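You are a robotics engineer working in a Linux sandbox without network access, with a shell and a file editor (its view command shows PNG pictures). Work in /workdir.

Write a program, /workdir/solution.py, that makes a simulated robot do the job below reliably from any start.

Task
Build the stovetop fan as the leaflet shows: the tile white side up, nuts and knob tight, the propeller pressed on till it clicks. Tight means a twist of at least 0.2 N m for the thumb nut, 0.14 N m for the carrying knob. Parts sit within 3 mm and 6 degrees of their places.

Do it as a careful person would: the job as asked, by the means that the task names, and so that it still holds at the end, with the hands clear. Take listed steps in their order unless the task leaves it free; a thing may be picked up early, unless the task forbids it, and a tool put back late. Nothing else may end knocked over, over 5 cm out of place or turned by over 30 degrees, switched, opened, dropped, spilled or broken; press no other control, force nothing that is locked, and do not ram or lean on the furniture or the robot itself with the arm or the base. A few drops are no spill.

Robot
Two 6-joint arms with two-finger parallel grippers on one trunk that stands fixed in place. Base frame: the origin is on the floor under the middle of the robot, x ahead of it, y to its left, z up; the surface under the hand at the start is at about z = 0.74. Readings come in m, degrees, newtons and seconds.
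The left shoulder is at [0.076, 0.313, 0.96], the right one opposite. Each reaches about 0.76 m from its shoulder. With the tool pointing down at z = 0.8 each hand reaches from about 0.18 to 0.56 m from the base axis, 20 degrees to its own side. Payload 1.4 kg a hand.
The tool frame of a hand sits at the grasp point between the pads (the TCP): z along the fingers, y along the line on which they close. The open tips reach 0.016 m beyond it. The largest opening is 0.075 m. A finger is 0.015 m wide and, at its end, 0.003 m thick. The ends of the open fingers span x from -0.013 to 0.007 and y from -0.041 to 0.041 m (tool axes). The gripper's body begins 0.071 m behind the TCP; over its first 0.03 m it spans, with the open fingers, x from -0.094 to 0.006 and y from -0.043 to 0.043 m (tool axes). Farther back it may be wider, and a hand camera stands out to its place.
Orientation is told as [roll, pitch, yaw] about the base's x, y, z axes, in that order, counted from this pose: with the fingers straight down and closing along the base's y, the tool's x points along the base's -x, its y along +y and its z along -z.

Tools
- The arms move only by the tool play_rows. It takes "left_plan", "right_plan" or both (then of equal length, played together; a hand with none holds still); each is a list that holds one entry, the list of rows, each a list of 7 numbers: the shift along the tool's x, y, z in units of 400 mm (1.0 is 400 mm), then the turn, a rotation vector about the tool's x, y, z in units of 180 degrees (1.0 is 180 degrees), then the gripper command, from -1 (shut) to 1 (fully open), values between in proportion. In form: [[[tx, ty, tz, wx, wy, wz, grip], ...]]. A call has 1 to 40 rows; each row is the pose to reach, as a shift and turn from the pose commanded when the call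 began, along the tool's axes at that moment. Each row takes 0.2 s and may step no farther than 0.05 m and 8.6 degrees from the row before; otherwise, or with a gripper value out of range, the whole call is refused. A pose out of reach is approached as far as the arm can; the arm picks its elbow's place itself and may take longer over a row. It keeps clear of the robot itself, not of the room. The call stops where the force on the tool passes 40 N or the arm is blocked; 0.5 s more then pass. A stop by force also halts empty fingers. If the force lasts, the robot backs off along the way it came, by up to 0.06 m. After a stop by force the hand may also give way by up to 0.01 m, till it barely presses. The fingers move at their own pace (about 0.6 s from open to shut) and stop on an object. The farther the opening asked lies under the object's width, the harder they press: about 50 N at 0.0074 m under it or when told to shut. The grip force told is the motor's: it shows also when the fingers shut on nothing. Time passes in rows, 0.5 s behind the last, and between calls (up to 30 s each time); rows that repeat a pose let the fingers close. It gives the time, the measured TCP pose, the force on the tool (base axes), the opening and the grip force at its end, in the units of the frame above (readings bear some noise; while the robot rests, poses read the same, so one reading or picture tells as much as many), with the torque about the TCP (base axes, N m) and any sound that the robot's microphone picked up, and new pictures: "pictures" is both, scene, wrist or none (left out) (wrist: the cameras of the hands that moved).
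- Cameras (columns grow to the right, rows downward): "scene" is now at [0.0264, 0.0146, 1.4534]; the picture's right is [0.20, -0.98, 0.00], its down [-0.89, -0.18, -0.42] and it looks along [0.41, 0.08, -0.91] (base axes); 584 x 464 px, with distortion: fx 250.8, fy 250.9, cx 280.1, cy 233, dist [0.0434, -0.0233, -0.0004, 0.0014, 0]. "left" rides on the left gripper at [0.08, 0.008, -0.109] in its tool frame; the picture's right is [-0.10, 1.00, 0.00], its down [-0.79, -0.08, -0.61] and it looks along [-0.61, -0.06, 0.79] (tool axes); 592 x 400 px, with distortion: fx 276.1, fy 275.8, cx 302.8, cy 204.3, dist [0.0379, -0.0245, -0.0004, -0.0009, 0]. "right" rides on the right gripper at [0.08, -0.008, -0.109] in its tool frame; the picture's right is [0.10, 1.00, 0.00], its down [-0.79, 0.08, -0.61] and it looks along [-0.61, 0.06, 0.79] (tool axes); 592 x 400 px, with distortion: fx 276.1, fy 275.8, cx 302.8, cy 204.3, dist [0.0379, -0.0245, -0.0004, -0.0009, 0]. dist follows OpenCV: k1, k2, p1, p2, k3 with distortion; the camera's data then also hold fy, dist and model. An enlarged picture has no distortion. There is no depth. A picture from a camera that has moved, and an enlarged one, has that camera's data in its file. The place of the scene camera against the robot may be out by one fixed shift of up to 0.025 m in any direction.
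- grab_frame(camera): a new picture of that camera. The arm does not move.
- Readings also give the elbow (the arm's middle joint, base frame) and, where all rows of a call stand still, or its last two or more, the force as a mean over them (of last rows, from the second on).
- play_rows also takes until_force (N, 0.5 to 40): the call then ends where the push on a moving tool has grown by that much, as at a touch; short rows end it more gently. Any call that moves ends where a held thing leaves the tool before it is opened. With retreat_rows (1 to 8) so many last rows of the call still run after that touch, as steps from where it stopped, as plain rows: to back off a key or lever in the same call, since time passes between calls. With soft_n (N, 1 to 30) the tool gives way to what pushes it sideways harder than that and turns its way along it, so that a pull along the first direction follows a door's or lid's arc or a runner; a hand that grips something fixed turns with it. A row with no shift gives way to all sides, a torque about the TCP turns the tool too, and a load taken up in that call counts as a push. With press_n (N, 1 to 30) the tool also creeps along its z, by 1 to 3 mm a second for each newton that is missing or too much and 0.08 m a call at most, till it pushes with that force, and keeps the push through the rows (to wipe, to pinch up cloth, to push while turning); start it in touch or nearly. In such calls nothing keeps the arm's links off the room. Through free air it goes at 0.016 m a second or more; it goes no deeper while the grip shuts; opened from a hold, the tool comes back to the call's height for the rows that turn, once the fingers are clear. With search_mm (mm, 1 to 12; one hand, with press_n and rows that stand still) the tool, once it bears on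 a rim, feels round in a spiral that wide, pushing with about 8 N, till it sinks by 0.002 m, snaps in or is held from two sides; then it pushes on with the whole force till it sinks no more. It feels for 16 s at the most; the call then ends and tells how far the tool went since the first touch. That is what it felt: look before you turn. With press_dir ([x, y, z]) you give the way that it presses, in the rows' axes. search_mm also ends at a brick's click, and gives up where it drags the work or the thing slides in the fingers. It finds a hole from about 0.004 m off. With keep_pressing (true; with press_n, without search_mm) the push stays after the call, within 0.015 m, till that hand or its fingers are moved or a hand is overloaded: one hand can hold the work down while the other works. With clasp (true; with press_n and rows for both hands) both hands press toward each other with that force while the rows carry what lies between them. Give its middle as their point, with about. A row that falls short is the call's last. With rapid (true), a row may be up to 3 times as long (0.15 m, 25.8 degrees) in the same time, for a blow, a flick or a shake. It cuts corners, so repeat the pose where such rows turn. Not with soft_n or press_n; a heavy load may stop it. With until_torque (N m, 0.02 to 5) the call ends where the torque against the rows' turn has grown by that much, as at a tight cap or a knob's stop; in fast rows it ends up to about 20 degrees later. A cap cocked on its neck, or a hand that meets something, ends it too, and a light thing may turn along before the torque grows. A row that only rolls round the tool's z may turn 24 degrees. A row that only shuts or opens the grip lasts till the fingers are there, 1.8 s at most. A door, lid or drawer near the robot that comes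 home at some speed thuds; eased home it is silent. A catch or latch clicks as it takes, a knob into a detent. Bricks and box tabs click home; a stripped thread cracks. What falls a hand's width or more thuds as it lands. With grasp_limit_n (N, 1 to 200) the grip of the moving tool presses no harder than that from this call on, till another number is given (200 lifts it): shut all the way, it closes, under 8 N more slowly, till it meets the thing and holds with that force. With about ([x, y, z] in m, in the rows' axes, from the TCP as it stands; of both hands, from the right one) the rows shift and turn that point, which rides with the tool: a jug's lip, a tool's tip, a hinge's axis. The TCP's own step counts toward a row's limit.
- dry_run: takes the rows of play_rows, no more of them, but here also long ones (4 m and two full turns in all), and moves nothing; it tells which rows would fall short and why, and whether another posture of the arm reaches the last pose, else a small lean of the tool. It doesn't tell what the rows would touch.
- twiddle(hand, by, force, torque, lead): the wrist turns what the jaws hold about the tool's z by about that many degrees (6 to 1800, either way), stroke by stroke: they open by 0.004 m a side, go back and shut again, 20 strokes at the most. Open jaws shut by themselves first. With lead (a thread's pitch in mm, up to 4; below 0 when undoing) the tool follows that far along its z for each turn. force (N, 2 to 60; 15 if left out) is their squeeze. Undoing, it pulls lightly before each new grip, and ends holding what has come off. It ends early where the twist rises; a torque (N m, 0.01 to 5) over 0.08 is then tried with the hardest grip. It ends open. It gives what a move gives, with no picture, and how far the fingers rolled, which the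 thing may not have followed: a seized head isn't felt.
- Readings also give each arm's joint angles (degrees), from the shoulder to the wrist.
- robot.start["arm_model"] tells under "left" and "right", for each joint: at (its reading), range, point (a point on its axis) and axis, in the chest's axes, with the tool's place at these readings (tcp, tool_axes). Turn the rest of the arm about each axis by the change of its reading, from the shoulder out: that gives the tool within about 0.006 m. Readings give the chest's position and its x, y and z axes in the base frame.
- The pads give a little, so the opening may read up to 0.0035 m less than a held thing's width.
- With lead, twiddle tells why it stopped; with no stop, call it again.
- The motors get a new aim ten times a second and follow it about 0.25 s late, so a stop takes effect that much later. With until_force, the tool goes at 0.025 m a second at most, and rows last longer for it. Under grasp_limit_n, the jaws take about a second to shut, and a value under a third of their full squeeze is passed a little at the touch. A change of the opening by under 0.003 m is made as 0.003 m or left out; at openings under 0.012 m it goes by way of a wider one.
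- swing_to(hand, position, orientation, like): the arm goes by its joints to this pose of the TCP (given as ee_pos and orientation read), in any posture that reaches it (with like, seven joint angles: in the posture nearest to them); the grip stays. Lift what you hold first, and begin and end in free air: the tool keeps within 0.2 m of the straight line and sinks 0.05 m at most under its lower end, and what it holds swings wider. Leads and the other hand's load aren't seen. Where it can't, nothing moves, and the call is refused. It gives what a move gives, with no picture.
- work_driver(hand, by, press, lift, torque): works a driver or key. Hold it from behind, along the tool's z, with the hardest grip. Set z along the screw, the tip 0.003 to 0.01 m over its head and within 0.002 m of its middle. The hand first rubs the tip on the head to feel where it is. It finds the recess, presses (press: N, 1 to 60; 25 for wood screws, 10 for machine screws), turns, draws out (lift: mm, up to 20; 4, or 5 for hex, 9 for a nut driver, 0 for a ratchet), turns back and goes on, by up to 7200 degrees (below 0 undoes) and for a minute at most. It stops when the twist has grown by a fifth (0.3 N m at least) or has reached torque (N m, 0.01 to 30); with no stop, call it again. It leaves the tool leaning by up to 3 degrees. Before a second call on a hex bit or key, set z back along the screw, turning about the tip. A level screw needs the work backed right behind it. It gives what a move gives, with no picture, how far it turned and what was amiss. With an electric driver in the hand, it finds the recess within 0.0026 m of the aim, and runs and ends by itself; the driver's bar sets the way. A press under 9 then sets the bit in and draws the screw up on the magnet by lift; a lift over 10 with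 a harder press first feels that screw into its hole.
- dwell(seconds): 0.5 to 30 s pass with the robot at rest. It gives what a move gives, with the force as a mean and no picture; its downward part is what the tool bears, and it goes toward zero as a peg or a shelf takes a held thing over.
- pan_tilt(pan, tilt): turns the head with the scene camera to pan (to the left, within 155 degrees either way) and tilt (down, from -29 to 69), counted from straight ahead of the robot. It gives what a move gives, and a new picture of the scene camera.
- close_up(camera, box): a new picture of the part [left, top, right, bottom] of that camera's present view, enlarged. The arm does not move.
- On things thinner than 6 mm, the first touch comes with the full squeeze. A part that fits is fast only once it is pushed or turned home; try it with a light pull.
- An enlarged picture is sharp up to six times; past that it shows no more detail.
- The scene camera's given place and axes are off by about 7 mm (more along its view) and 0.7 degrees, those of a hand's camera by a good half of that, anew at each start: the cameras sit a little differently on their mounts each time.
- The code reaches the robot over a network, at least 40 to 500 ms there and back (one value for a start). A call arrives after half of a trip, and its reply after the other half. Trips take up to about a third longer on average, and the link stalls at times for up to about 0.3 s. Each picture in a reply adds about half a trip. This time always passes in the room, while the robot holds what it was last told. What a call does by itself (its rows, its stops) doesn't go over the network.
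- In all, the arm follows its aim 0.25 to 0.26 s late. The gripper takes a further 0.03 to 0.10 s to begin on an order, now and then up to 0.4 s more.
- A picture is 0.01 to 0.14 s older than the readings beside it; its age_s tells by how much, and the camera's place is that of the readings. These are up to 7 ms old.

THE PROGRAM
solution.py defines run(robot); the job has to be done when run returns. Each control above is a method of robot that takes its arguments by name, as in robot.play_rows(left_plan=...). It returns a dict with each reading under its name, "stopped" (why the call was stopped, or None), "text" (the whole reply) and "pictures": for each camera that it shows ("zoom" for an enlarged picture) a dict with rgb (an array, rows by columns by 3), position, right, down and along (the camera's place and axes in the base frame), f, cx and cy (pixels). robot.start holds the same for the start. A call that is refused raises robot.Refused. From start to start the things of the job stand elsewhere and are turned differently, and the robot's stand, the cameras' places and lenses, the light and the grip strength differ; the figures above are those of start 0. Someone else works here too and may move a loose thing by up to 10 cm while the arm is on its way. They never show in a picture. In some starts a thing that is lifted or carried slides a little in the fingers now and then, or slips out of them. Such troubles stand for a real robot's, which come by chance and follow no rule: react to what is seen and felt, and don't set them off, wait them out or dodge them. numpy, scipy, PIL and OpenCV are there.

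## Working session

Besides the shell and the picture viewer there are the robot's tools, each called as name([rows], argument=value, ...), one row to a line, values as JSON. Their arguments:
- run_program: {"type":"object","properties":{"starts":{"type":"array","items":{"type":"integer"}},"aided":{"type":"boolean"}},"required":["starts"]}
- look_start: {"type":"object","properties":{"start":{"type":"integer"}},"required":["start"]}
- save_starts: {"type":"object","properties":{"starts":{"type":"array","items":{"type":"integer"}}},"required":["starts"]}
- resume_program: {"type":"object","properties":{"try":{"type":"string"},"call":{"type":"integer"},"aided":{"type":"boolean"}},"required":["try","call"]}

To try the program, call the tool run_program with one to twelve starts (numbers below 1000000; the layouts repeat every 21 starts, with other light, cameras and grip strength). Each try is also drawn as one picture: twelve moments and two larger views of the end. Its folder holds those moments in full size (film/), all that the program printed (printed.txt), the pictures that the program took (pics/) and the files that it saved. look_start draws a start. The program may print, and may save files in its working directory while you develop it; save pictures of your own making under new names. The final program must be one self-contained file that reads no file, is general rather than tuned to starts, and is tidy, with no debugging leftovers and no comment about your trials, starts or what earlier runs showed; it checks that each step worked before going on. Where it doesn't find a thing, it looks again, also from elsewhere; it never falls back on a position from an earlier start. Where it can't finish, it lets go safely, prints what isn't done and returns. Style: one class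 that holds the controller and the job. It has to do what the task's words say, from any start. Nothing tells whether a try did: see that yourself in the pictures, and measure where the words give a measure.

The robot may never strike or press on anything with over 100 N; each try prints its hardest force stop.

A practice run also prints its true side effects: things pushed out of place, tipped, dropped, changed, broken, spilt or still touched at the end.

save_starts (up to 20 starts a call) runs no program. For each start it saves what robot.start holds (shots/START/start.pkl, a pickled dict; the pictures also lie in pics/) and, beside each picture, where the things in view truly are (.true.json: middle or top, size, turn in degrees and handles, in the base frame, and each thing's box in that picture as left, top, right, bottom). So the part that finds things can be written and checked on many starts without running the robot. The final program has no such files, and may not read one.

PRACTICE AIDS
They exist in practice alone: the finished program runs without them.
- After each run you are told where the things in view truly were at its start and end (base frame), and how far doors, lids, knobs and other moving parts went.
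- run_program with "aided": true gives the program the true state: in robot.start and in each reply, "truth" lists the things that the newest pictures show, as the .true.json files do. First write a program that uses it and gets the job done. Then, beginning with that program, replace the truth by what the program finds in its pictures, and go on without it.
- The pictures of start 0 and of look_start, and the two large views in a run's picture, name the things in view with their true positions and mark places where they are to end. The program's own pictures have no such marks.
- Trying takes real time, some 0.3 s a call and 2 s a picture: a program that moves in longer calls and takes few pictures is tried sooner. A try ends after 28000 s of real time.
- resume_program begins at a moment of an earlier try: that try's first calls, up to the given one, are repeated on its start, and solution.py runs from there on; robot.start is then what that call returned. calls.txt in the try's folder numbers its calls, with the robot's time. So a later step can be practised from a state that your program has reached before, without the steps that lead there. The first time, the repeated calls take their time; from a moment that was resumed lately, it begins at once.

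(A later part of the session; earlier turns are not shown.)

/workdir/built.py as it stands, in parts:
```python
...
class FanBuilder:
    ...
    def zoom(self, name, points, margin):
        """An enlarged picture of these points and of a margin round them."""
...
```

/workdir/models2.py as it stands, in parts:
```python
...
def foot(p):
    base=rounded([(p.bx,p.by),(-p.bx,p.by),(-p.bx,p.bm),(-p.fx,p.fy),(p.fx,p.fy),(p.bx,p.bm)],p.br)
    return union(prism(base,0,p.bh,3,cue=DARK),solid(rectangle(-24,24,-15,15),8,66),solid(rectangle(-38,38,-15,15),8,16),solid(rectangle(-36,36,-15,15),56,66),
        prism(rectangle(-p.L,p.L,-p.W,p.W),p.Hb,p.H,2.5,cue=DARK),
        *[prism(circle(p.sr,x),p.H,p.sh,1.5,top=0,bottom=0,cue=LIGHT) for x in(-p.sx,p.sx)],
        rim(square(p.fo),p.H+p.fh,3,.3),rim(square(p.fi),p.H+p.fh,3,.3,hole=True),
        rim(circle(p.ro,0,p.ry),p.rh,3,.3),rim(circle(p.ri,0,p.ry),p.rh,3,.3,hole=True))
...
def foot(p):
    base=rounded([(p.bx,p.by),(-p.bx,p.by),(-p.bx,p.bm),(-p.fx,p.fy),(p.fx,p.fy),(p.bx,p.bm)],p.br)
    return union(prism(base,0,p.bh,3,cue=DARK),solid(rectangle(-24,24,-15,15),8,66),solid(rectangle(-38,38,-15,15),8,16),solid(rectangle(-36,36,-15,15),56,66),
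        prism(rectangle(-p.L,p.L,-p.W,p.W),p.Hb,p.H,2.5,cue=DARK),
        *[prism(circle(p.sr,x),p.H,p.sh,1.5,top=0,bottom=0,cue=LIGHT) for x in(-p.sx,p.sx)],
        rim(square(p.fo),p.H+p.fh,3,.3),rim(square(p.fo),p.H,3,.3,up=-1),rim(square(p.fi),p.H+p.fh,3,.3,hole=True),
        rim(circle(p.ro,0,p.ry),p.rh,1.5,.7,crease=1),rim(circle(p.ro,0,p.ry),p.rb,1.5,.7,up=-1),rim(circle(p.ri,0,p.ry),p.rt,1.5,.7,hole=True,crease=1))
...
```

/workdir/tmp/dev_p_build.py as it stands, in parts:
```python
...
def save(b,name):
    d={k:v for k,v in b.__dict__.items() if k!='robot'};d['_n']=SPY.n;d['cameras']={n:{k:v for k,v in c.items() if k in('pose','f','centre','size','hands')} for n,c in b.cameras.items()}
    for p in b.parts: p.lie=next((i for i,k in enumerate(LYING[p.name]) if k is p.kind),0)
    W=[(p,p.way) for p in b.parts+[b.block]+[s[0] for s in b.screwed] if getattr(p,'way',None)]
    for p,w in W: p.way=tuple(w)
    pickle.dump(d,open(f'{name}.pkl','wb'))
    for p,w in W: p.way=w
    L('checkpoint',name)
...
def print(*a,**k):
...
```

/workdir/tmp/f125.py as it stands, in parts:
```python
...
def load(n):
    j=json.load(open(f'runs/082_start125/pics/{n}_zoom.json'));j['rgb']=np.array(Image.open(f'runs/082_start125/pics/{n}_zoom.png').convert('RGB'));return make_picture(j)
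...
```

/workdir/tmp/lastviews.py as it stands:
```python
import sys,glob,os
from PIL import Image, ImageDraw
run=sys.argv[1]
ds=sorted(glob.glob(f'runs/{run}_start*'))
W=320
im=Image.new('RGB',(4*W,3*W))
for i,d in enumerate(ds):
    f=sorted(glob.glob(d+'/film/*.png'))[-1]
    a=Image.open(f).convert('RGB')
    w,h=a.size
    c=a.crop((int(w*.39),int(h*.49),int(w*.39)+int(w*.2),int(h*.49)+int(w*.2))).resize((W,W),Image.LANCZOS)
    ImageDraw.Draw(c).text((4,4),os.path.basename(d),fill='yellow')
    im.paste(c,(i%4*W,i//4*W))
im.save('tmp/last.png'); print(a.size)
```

```bash
cd /workdir; cmp solution.py final_v11.py && cmp solution.py runs/083_start140/solution.py && echo "solution.py is the tried file"; python3 tmp/lastviews.py 083
cat > tmp/meas.py <<'P'
import numpy as np
# true end poses as reported by run_program: foot(x,y,yaw), then parts (x,y,z[,yaw])
R={
131:((335,9,-44),dict(therm=[(308,-20,755)],tile=[(348,22,819,46)],block=[(346,19,874,-44)],motor=[(315,-13,878,-44)],spacer=[(391,-19,819),(305,63,819)],nut=[(305,64,838),(391,-20,838)],knob=[(348,22,930)],prop=[(298,-30,877)])),
132:((335,0,-46),dict(therm=[(307,-28,755)],tile=[(348,13,819,-136)],block=[(346,10,874,-46)],motor=[(315,-22,878,-46)],spacer=[(307,56,819),(390,-30,819)],nut=[(390,-31,838),(307,56,838)],knob=[(349,12,930)],prop=[(298,-38,877)])),
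133:((327,11,-44),dict(therm=[(299,-18,755)],tile=[(339,23,819,136)],block=[(338,21,874,-44)],motor=[(307,-11,878,-44)],spacer=[(296,66,819),(382,-18,819)],nut=[(383,-18,838),(297,66,838)],knob=[(340,23,930)],prop=[(290,-28,877)])),
134:((322,-5,-45),dict(therm=[(294,-33,755)],tile=[(335,8,819,-135)],block=[(334,5,874,-45)],motor=[(302,-26,878,-45)],spacer=[(377,-35,819),(293,50,819)],nut=[(378,-35,838),(293,51,838)],knob=[(336,8,930)],prop=[(285,-43,877)])),
135:((330,-7,-46),dict(therm=[(302,-35,755)],tile=[(343,6,819,45)],block=[(341,3,874,-45)],motor=[(309,-28,878,-45)],spacer=[(384,-38,819),(300,49,819)],nut=[(301,49,838),(385,-37,838)],knob=[(344,5,930)],prop=[(292,-45,877)])),
136:((321,-4,-45),dict(therm=[(293,-32,755)],tile=[(333,9,819,-45)],block=[(331,7,874,-45)],motor=[(300,-25,878,-45)],spacer=[(290,51,819),(376,-33,819)],nut=[(376,-33,838),(291,51,838)],knob=[(334,9,930)],prop=[(283,-42,877)])),
137:((336,-5,-46),dict(therm=[(308,-32,755)],tile=[(350,9,819,-136)],block=[(347,5,874,-46)],motor=[(315,-26,878,-46)],spacer=[(391,-35,819),(307,52,819)],nut=[(308,51,838),(391,-35,838)],knob=[(349,8,930)],prop=[(298,-43,877)])),
138:((329,0,-46),dict(therm=[(301,-27,755)],tile=[(342,13,819,134)],block=[(340,11,874,-45)],motor=[(308,-20,878,-45)],spacer=[(300,56,819),(384,-30,819)],nut=[(301,56,838),(384,-30,838)],knob=[(342,14,930)],prop=[(291,-37,877)])),
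139:((334,0,-46),dict(therm=[(306,-28,755)],tile=[(347,13,819,44)],block=[(345,10,874,-45)],motor=[(313,-22,878,-45)],spacer=[(305,56,819),(389,-30,819)],nut=[(389,-30,838),(305,56,838)],knob=[(347,12,930)],prop=[(296,-39,877)])),
140:((331,14,-42),dict(therm=[(304,-15,755)],tile=[(342,28,819,48)],block=[(342,25,874,-41)],motor=[(312,-9,878,-41)],spacer=[(388,-13,819),(298,69,819)],nut=[(388,-12,838),(299,68,838)],knob=[(344,27,930)],prop=[(297,-27,877)]))}
N=dict(therm=(0,-58,755),tile=(0,0,819),block=(0,-3.5,874),motor=(0,-47.9,878),spacer=(60,0,819),nut=(60,0,838),knob=(0,0,930),prop=(0,-72,877))
for s,((fx,fy,a),P) in R.items():
    c,n=np.cos(np.radians(a)),np.sin(np.radians(a));out=[];worst=0;ang=0
    for k,v in P.items():
        for p in v:
            x=c*(p[0]-fx)+n*(p[1]-fy);y=-n*(p[0]-fx)+c*(p[1]-fy)+18.5
            e=np.linalg.norm([abs(x)-N[k][0],y-N[k][1],p[2]-N[k][2]]);worst=max(worst,e);out.append(f'{k} {e:.1f}')
            if len(p)>3: ang=max(ang,abs((p[3]-a+45)%90-45) if k=='tile' else abs(p[3]-a))
    print(s,f'worst {worst:.1f} mm, {ang} deg |',' '.join(out))
P
python3 tmp/meas.py
```

```text
solution.py is the tried file
(640, 400)
131 worst 37.3 mm, 0 deg | therm 36.9 tile 36.9 block 36.8 motor 36.7 spacer 37.3 spacer 36.5 nut 37.2 nut 36.5 knob 36.9 prop 36.7
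132 worst 37.5 mm, 0 deg | therm 36.9 tile 36.9 block 36.9 motor 36.8 spacer 37.3 spacer 37.2 nut 36.5 nut 37.3 knob 36.9 prop 37.5
133 worst 37.2 mm, 0 deg | therm 36.2 tile 35.5 block 36.8 motor 36.7 spacer 36.5 spacer 35.8 nut 36.5 nut 37.2 knob 36.2 prop 36.7
134 worst 37.6 mm, 0 deg | therm 36.9 tile 36.9 block 37.6 motor 37.4 spacer 36.2 spacer 36.9 nut 36.9 nut 37.6 knob 37.6 prop 37.5
135 worst 37.2 mm, 1 deg | therm 36.9 tile 36.9 block 36.9 motor 36.7 spacer 35.8 spacer 35.8 nut 36.5 nut 37.2 knob 36.9 prop 36.8
136 worst 36.9 mm, 0 deg | therm 36.9 tile 36.2 block 36.9 motor 36.7 spacer 35.5 spacer 36.9 nut 36.9 nut 36.2 knob 36.9 prop 36.8
137 worst 38.3 mm, 0 deg | therm 37.6 tile 38.3 block 36.9 motor 36.7 spacer 37.2 spacer 37.3 nut 37.3 nut 37.2 knob 36.9 prop 36.8
138 worst 37.6 mm, 1 deg | therm 37.6 tile 36.9 block 37.6 motor 37.4 spacer 36.5 spacer 37.2 nut 37.3 nut 37.2 knob 37.6 prop 37.5
139 worst 37.2 mm, 1 deg | therm 36.9 tile 36.9 block 36.9 motor 36.0 spacer 36.5 spacer 37.2 nut 37.2 nut 36.5 knob 36.2 prop 36.1
140 worst 37.5 mm, 1 deg | therm 36.9 tile 36.3 block 37.5 motor 36.6 spacer 36.6 spacer 37.3 nut 37.3 nut 37.2 knob 36.9 prop 37.3
```

View /workdir/tmp/last.png

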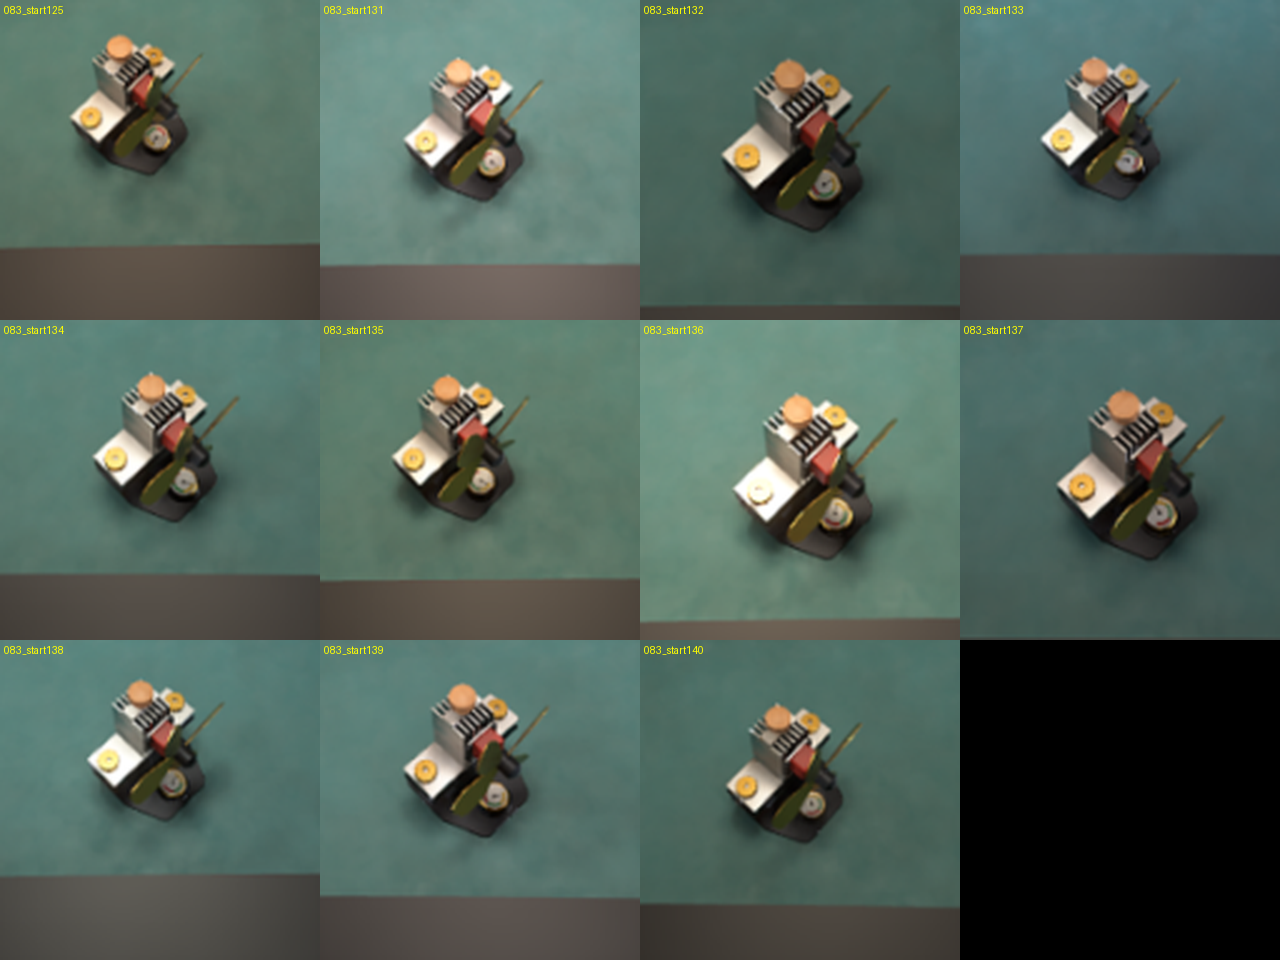

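View /workdir/runs/083_start140/film.png

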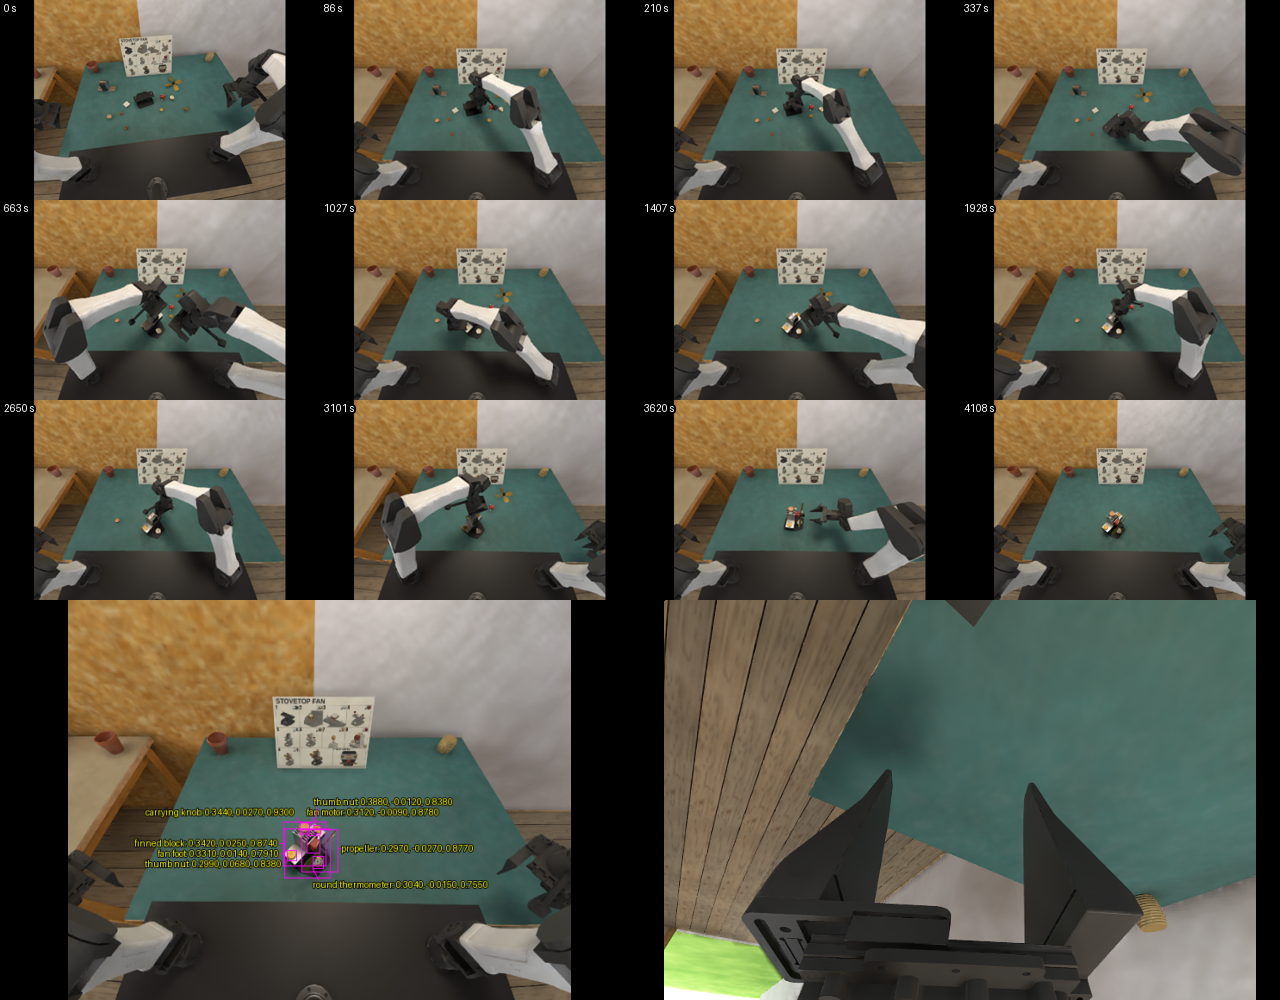

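```bash
cd /workdir; sed -i 's/c\*(p\[1\]-fy)+18.5/c*(p[1]-fy)-18.5/' tmp/meas.py; python3 tmp/meas.py
python3 - <<'P'
import glob,json
import numpy as np
from PIL import Image, ImageDraw
im=Image.new('RGB',(6*240,4*165))
for k,s in enumerate(range(131,141)):
    fs=sorted(glob.glob(f'runs/083_start{s}/pics/*zoom.json'),key=lambda f:int(f.split('/')[-1].split('_')[0]))
    J=[json.load(open(f)) for f in fs]
    def view(j,p):
        R=np.array([j['right'],j['down'],j['along']]);l=R@(np.array(p)-j['position'])
        return (j['cx']+j['f']*l[0]/l[2],j['cy']+j['f']*l[1]/l[2],l[2]) if l[2]>.02 else (-1,-1,9)
    at=[]
    for i,j in enumerate(J):
        u,v,d=view(j,(.345,.02,.82))
        if j['position'][2]<1.3 and 60<u<530 and 40<v<360 and d<.3: at.append(i)
    # the block goes on while the two hand cameras look in turn
    blk=next(i for i in at if i>120 and all(np.linalg.norm(np.subtract(J[i+a]['position'],J[i+a+1]['position']))>.15 and J[i+a]['position'][2]<1.3 for a in (0,2)) and np.allclose(J[i]['position'],J[i+3]['position'],atol=.02)) 
    before=[i for i in at if i<blk-3 and J[i]['f']<520]
    for m,i in enumerate((before[-9],before[-1])):
        a=Image.open(fs[i][:-5]+'.png').convert('RGB');a.thumbnail((240,165));ImageDraw.Draw(a).text((2,2),f'{s} '+fs[i].split('/')[-1][:-10],fill='yellow');n=2*k+m;im.paste(a,(n%6*240,n//6*165))
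im.save('tmp/a.png')
P
```

```text
131 worst 1.0 mm, 0 deg | therm 0.7 tile 0.3 block 1.0 motor 1.0 spacer 0.4 spacer 1.0 nut 0.3 nut 0.6 knob 0.3 prop 0.5
132 worst 2.0 mm, 0 deg | therm 0.7 tile 0.3 block 0.5 motor 2.0 spacer 0.4 spacer 0.3 nut 0.7 nut 0.4 knob 1.1 prop 1.7
133 worst 1.6 mm, 0 deg | therm 0.8 tile 1.6 block 1.0 motor 1.0 spacer 0.7 spacer 1.2 nut 0.6 nut 0.3 knob 1.3 prop 0.5
134 worst 1.5 mm, 0 deg | therm 0.1 tile 0.1 block 1.5 motor 0.8 spacer 0.8 spacer 0.6 nut 0.8 nut 0.6 knob 0.9 prop 0.8
135 worst 1.6 mm, 1 deg | therm 0.7 tile 0.3 block 0.5 motor 0.6 spacer 1.2 spacer 1.6 nut 0.6 nut 0.3 knob 1.1 prop 1.0
136 worst 1.7 mm, 0 deg | therm 0.1 tile 1.1 block 0.7 motor 0.3 spacer 1.7 spacer 0.6 nut 0.6 nut 0.8 knob 0.1 prop 0.2
137 worst 1.3 mm, 0 deg | therm 0.6 tile 1.3 block 0.5 motor 0.6 spacer 0.3 spacer 1.2 nut 0.4 nut 0.3 knob 0.3 prop 1.0
138 worst 1.2 mm, 1 deg | therm 0.6 tile 0.3 block 0.6 motor 0.4 spacer 0.6 spacer 0.3 nut 0.4 nut 0.3 knob 1.2 prop 0.5
139 worst 1.9 mm, 1 deg | therm 0.7 tile 0.3 block 0.5 motor 1.6 spacer 0.6 spacer 0.3 nut 0.3 nut 0.6 knob 0.9 prop 1.9
140 worst 2.2 mm, 1 deg | therm 0.7 tile 1.4 block 1.0 motor 1.3 spacer 0.6 spacer 1.4 nut 0.4 nut 0.2 knob 1.0 prop 2.2
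```

View /workdir/tmp/a.png

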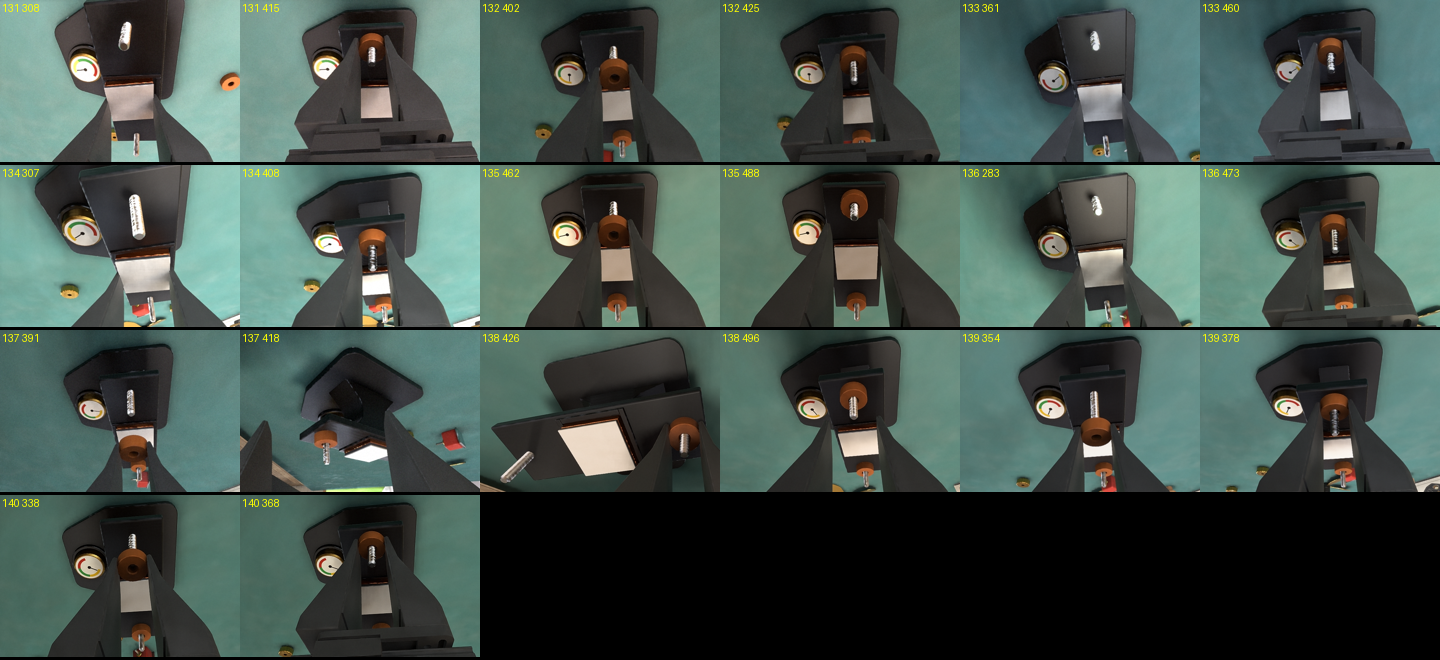

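```bash
cd /workdir; cmp solution.py runs/083_start131/solution.py && echo same; head -22 solution.py; grep -n -i "start [0-9]\|trial\|debug\|todo\|earlier run\|pickle\|open(\|truth\|imwrite" solution.py; grep -n "  # " solution.py | grep -v -- "-----" | sed 's/.*# /# /' | head -50; grep -c "held thing left" runs/083_start1[34]*/printed.txt
```

```text
same
"""Builds the stovetop fan. Lengths are in mm, angles in degrees, poses are 4 x 4 matrices."""
import functools
import itertools
from collections import namedtuple
from types import SimpleNamespace

import cv2
import numpy as np
from scipy.optimize import least_squares
from scipy.spatial import ConvexHull
from scipy.spatial.distance import cdist
from scipy.spatial.transform import Rotation

TABLE = 740.0
X, Y, Z = np.eye(3)


# ---------------------------------------------------------------- poses

def shift(x=0.0, y=0.0, z=0.0):
    pose = np.eye(4)
    pose[:3, 3] = x, y, z
# on its back, flat on its pocket, or propped up by it
# a way to grip a part
# how far from the intended angle each joint stops
# and how far with the tool level
# N m for each degree that a joint is short of its command
# with a straighter elbow than this, the arm follows badly
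# along the tool's z: the far edge's x, the thickness
# the x of the fingers' flat side, which faces the camera
# the camera's line of sight to what the fingers take
# the share of a part's edges that must be found
# the fan is built here, facing the right arm
# and turned between the arms for the propeller
# where parts may be put down
# all that its blades may sweep
# how far over its seat a nut or the knob meets the thread, and how far a turn takes it
# N m: above the twist that the wrist reads on a free thread
# N: what keeps the fan from turning on the table
# what an odd picture may lead to
# the propeller's catch snaps as it takes and pops as it gives
# names: of the parts that may have fallen, of the last one taken
# draws the hand toward the shoulder
# the camera's given pose tells the joint angles with less noise than the readings
# joins the leaflet's panels
# what does not show now may be hidden where it last was
# a large part's edges hardly match by chance
# till it has been seen again, it counts as a part by itself
runs/083_start131/printed.txt:0
runs/083_start132/printed.txt:0
runs/083_start133/printed.txt:2
runs/083_start134/printed.txt:0
runs/083_start135/printed.txt:0
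runs/083_start136/printed.txt:0
runs/083_start137/printed.txt:0
runs/083_start138/printed.txt:1
runs/083_start139/printed.txt:0
runs/083_start140/printed.txt:2
```

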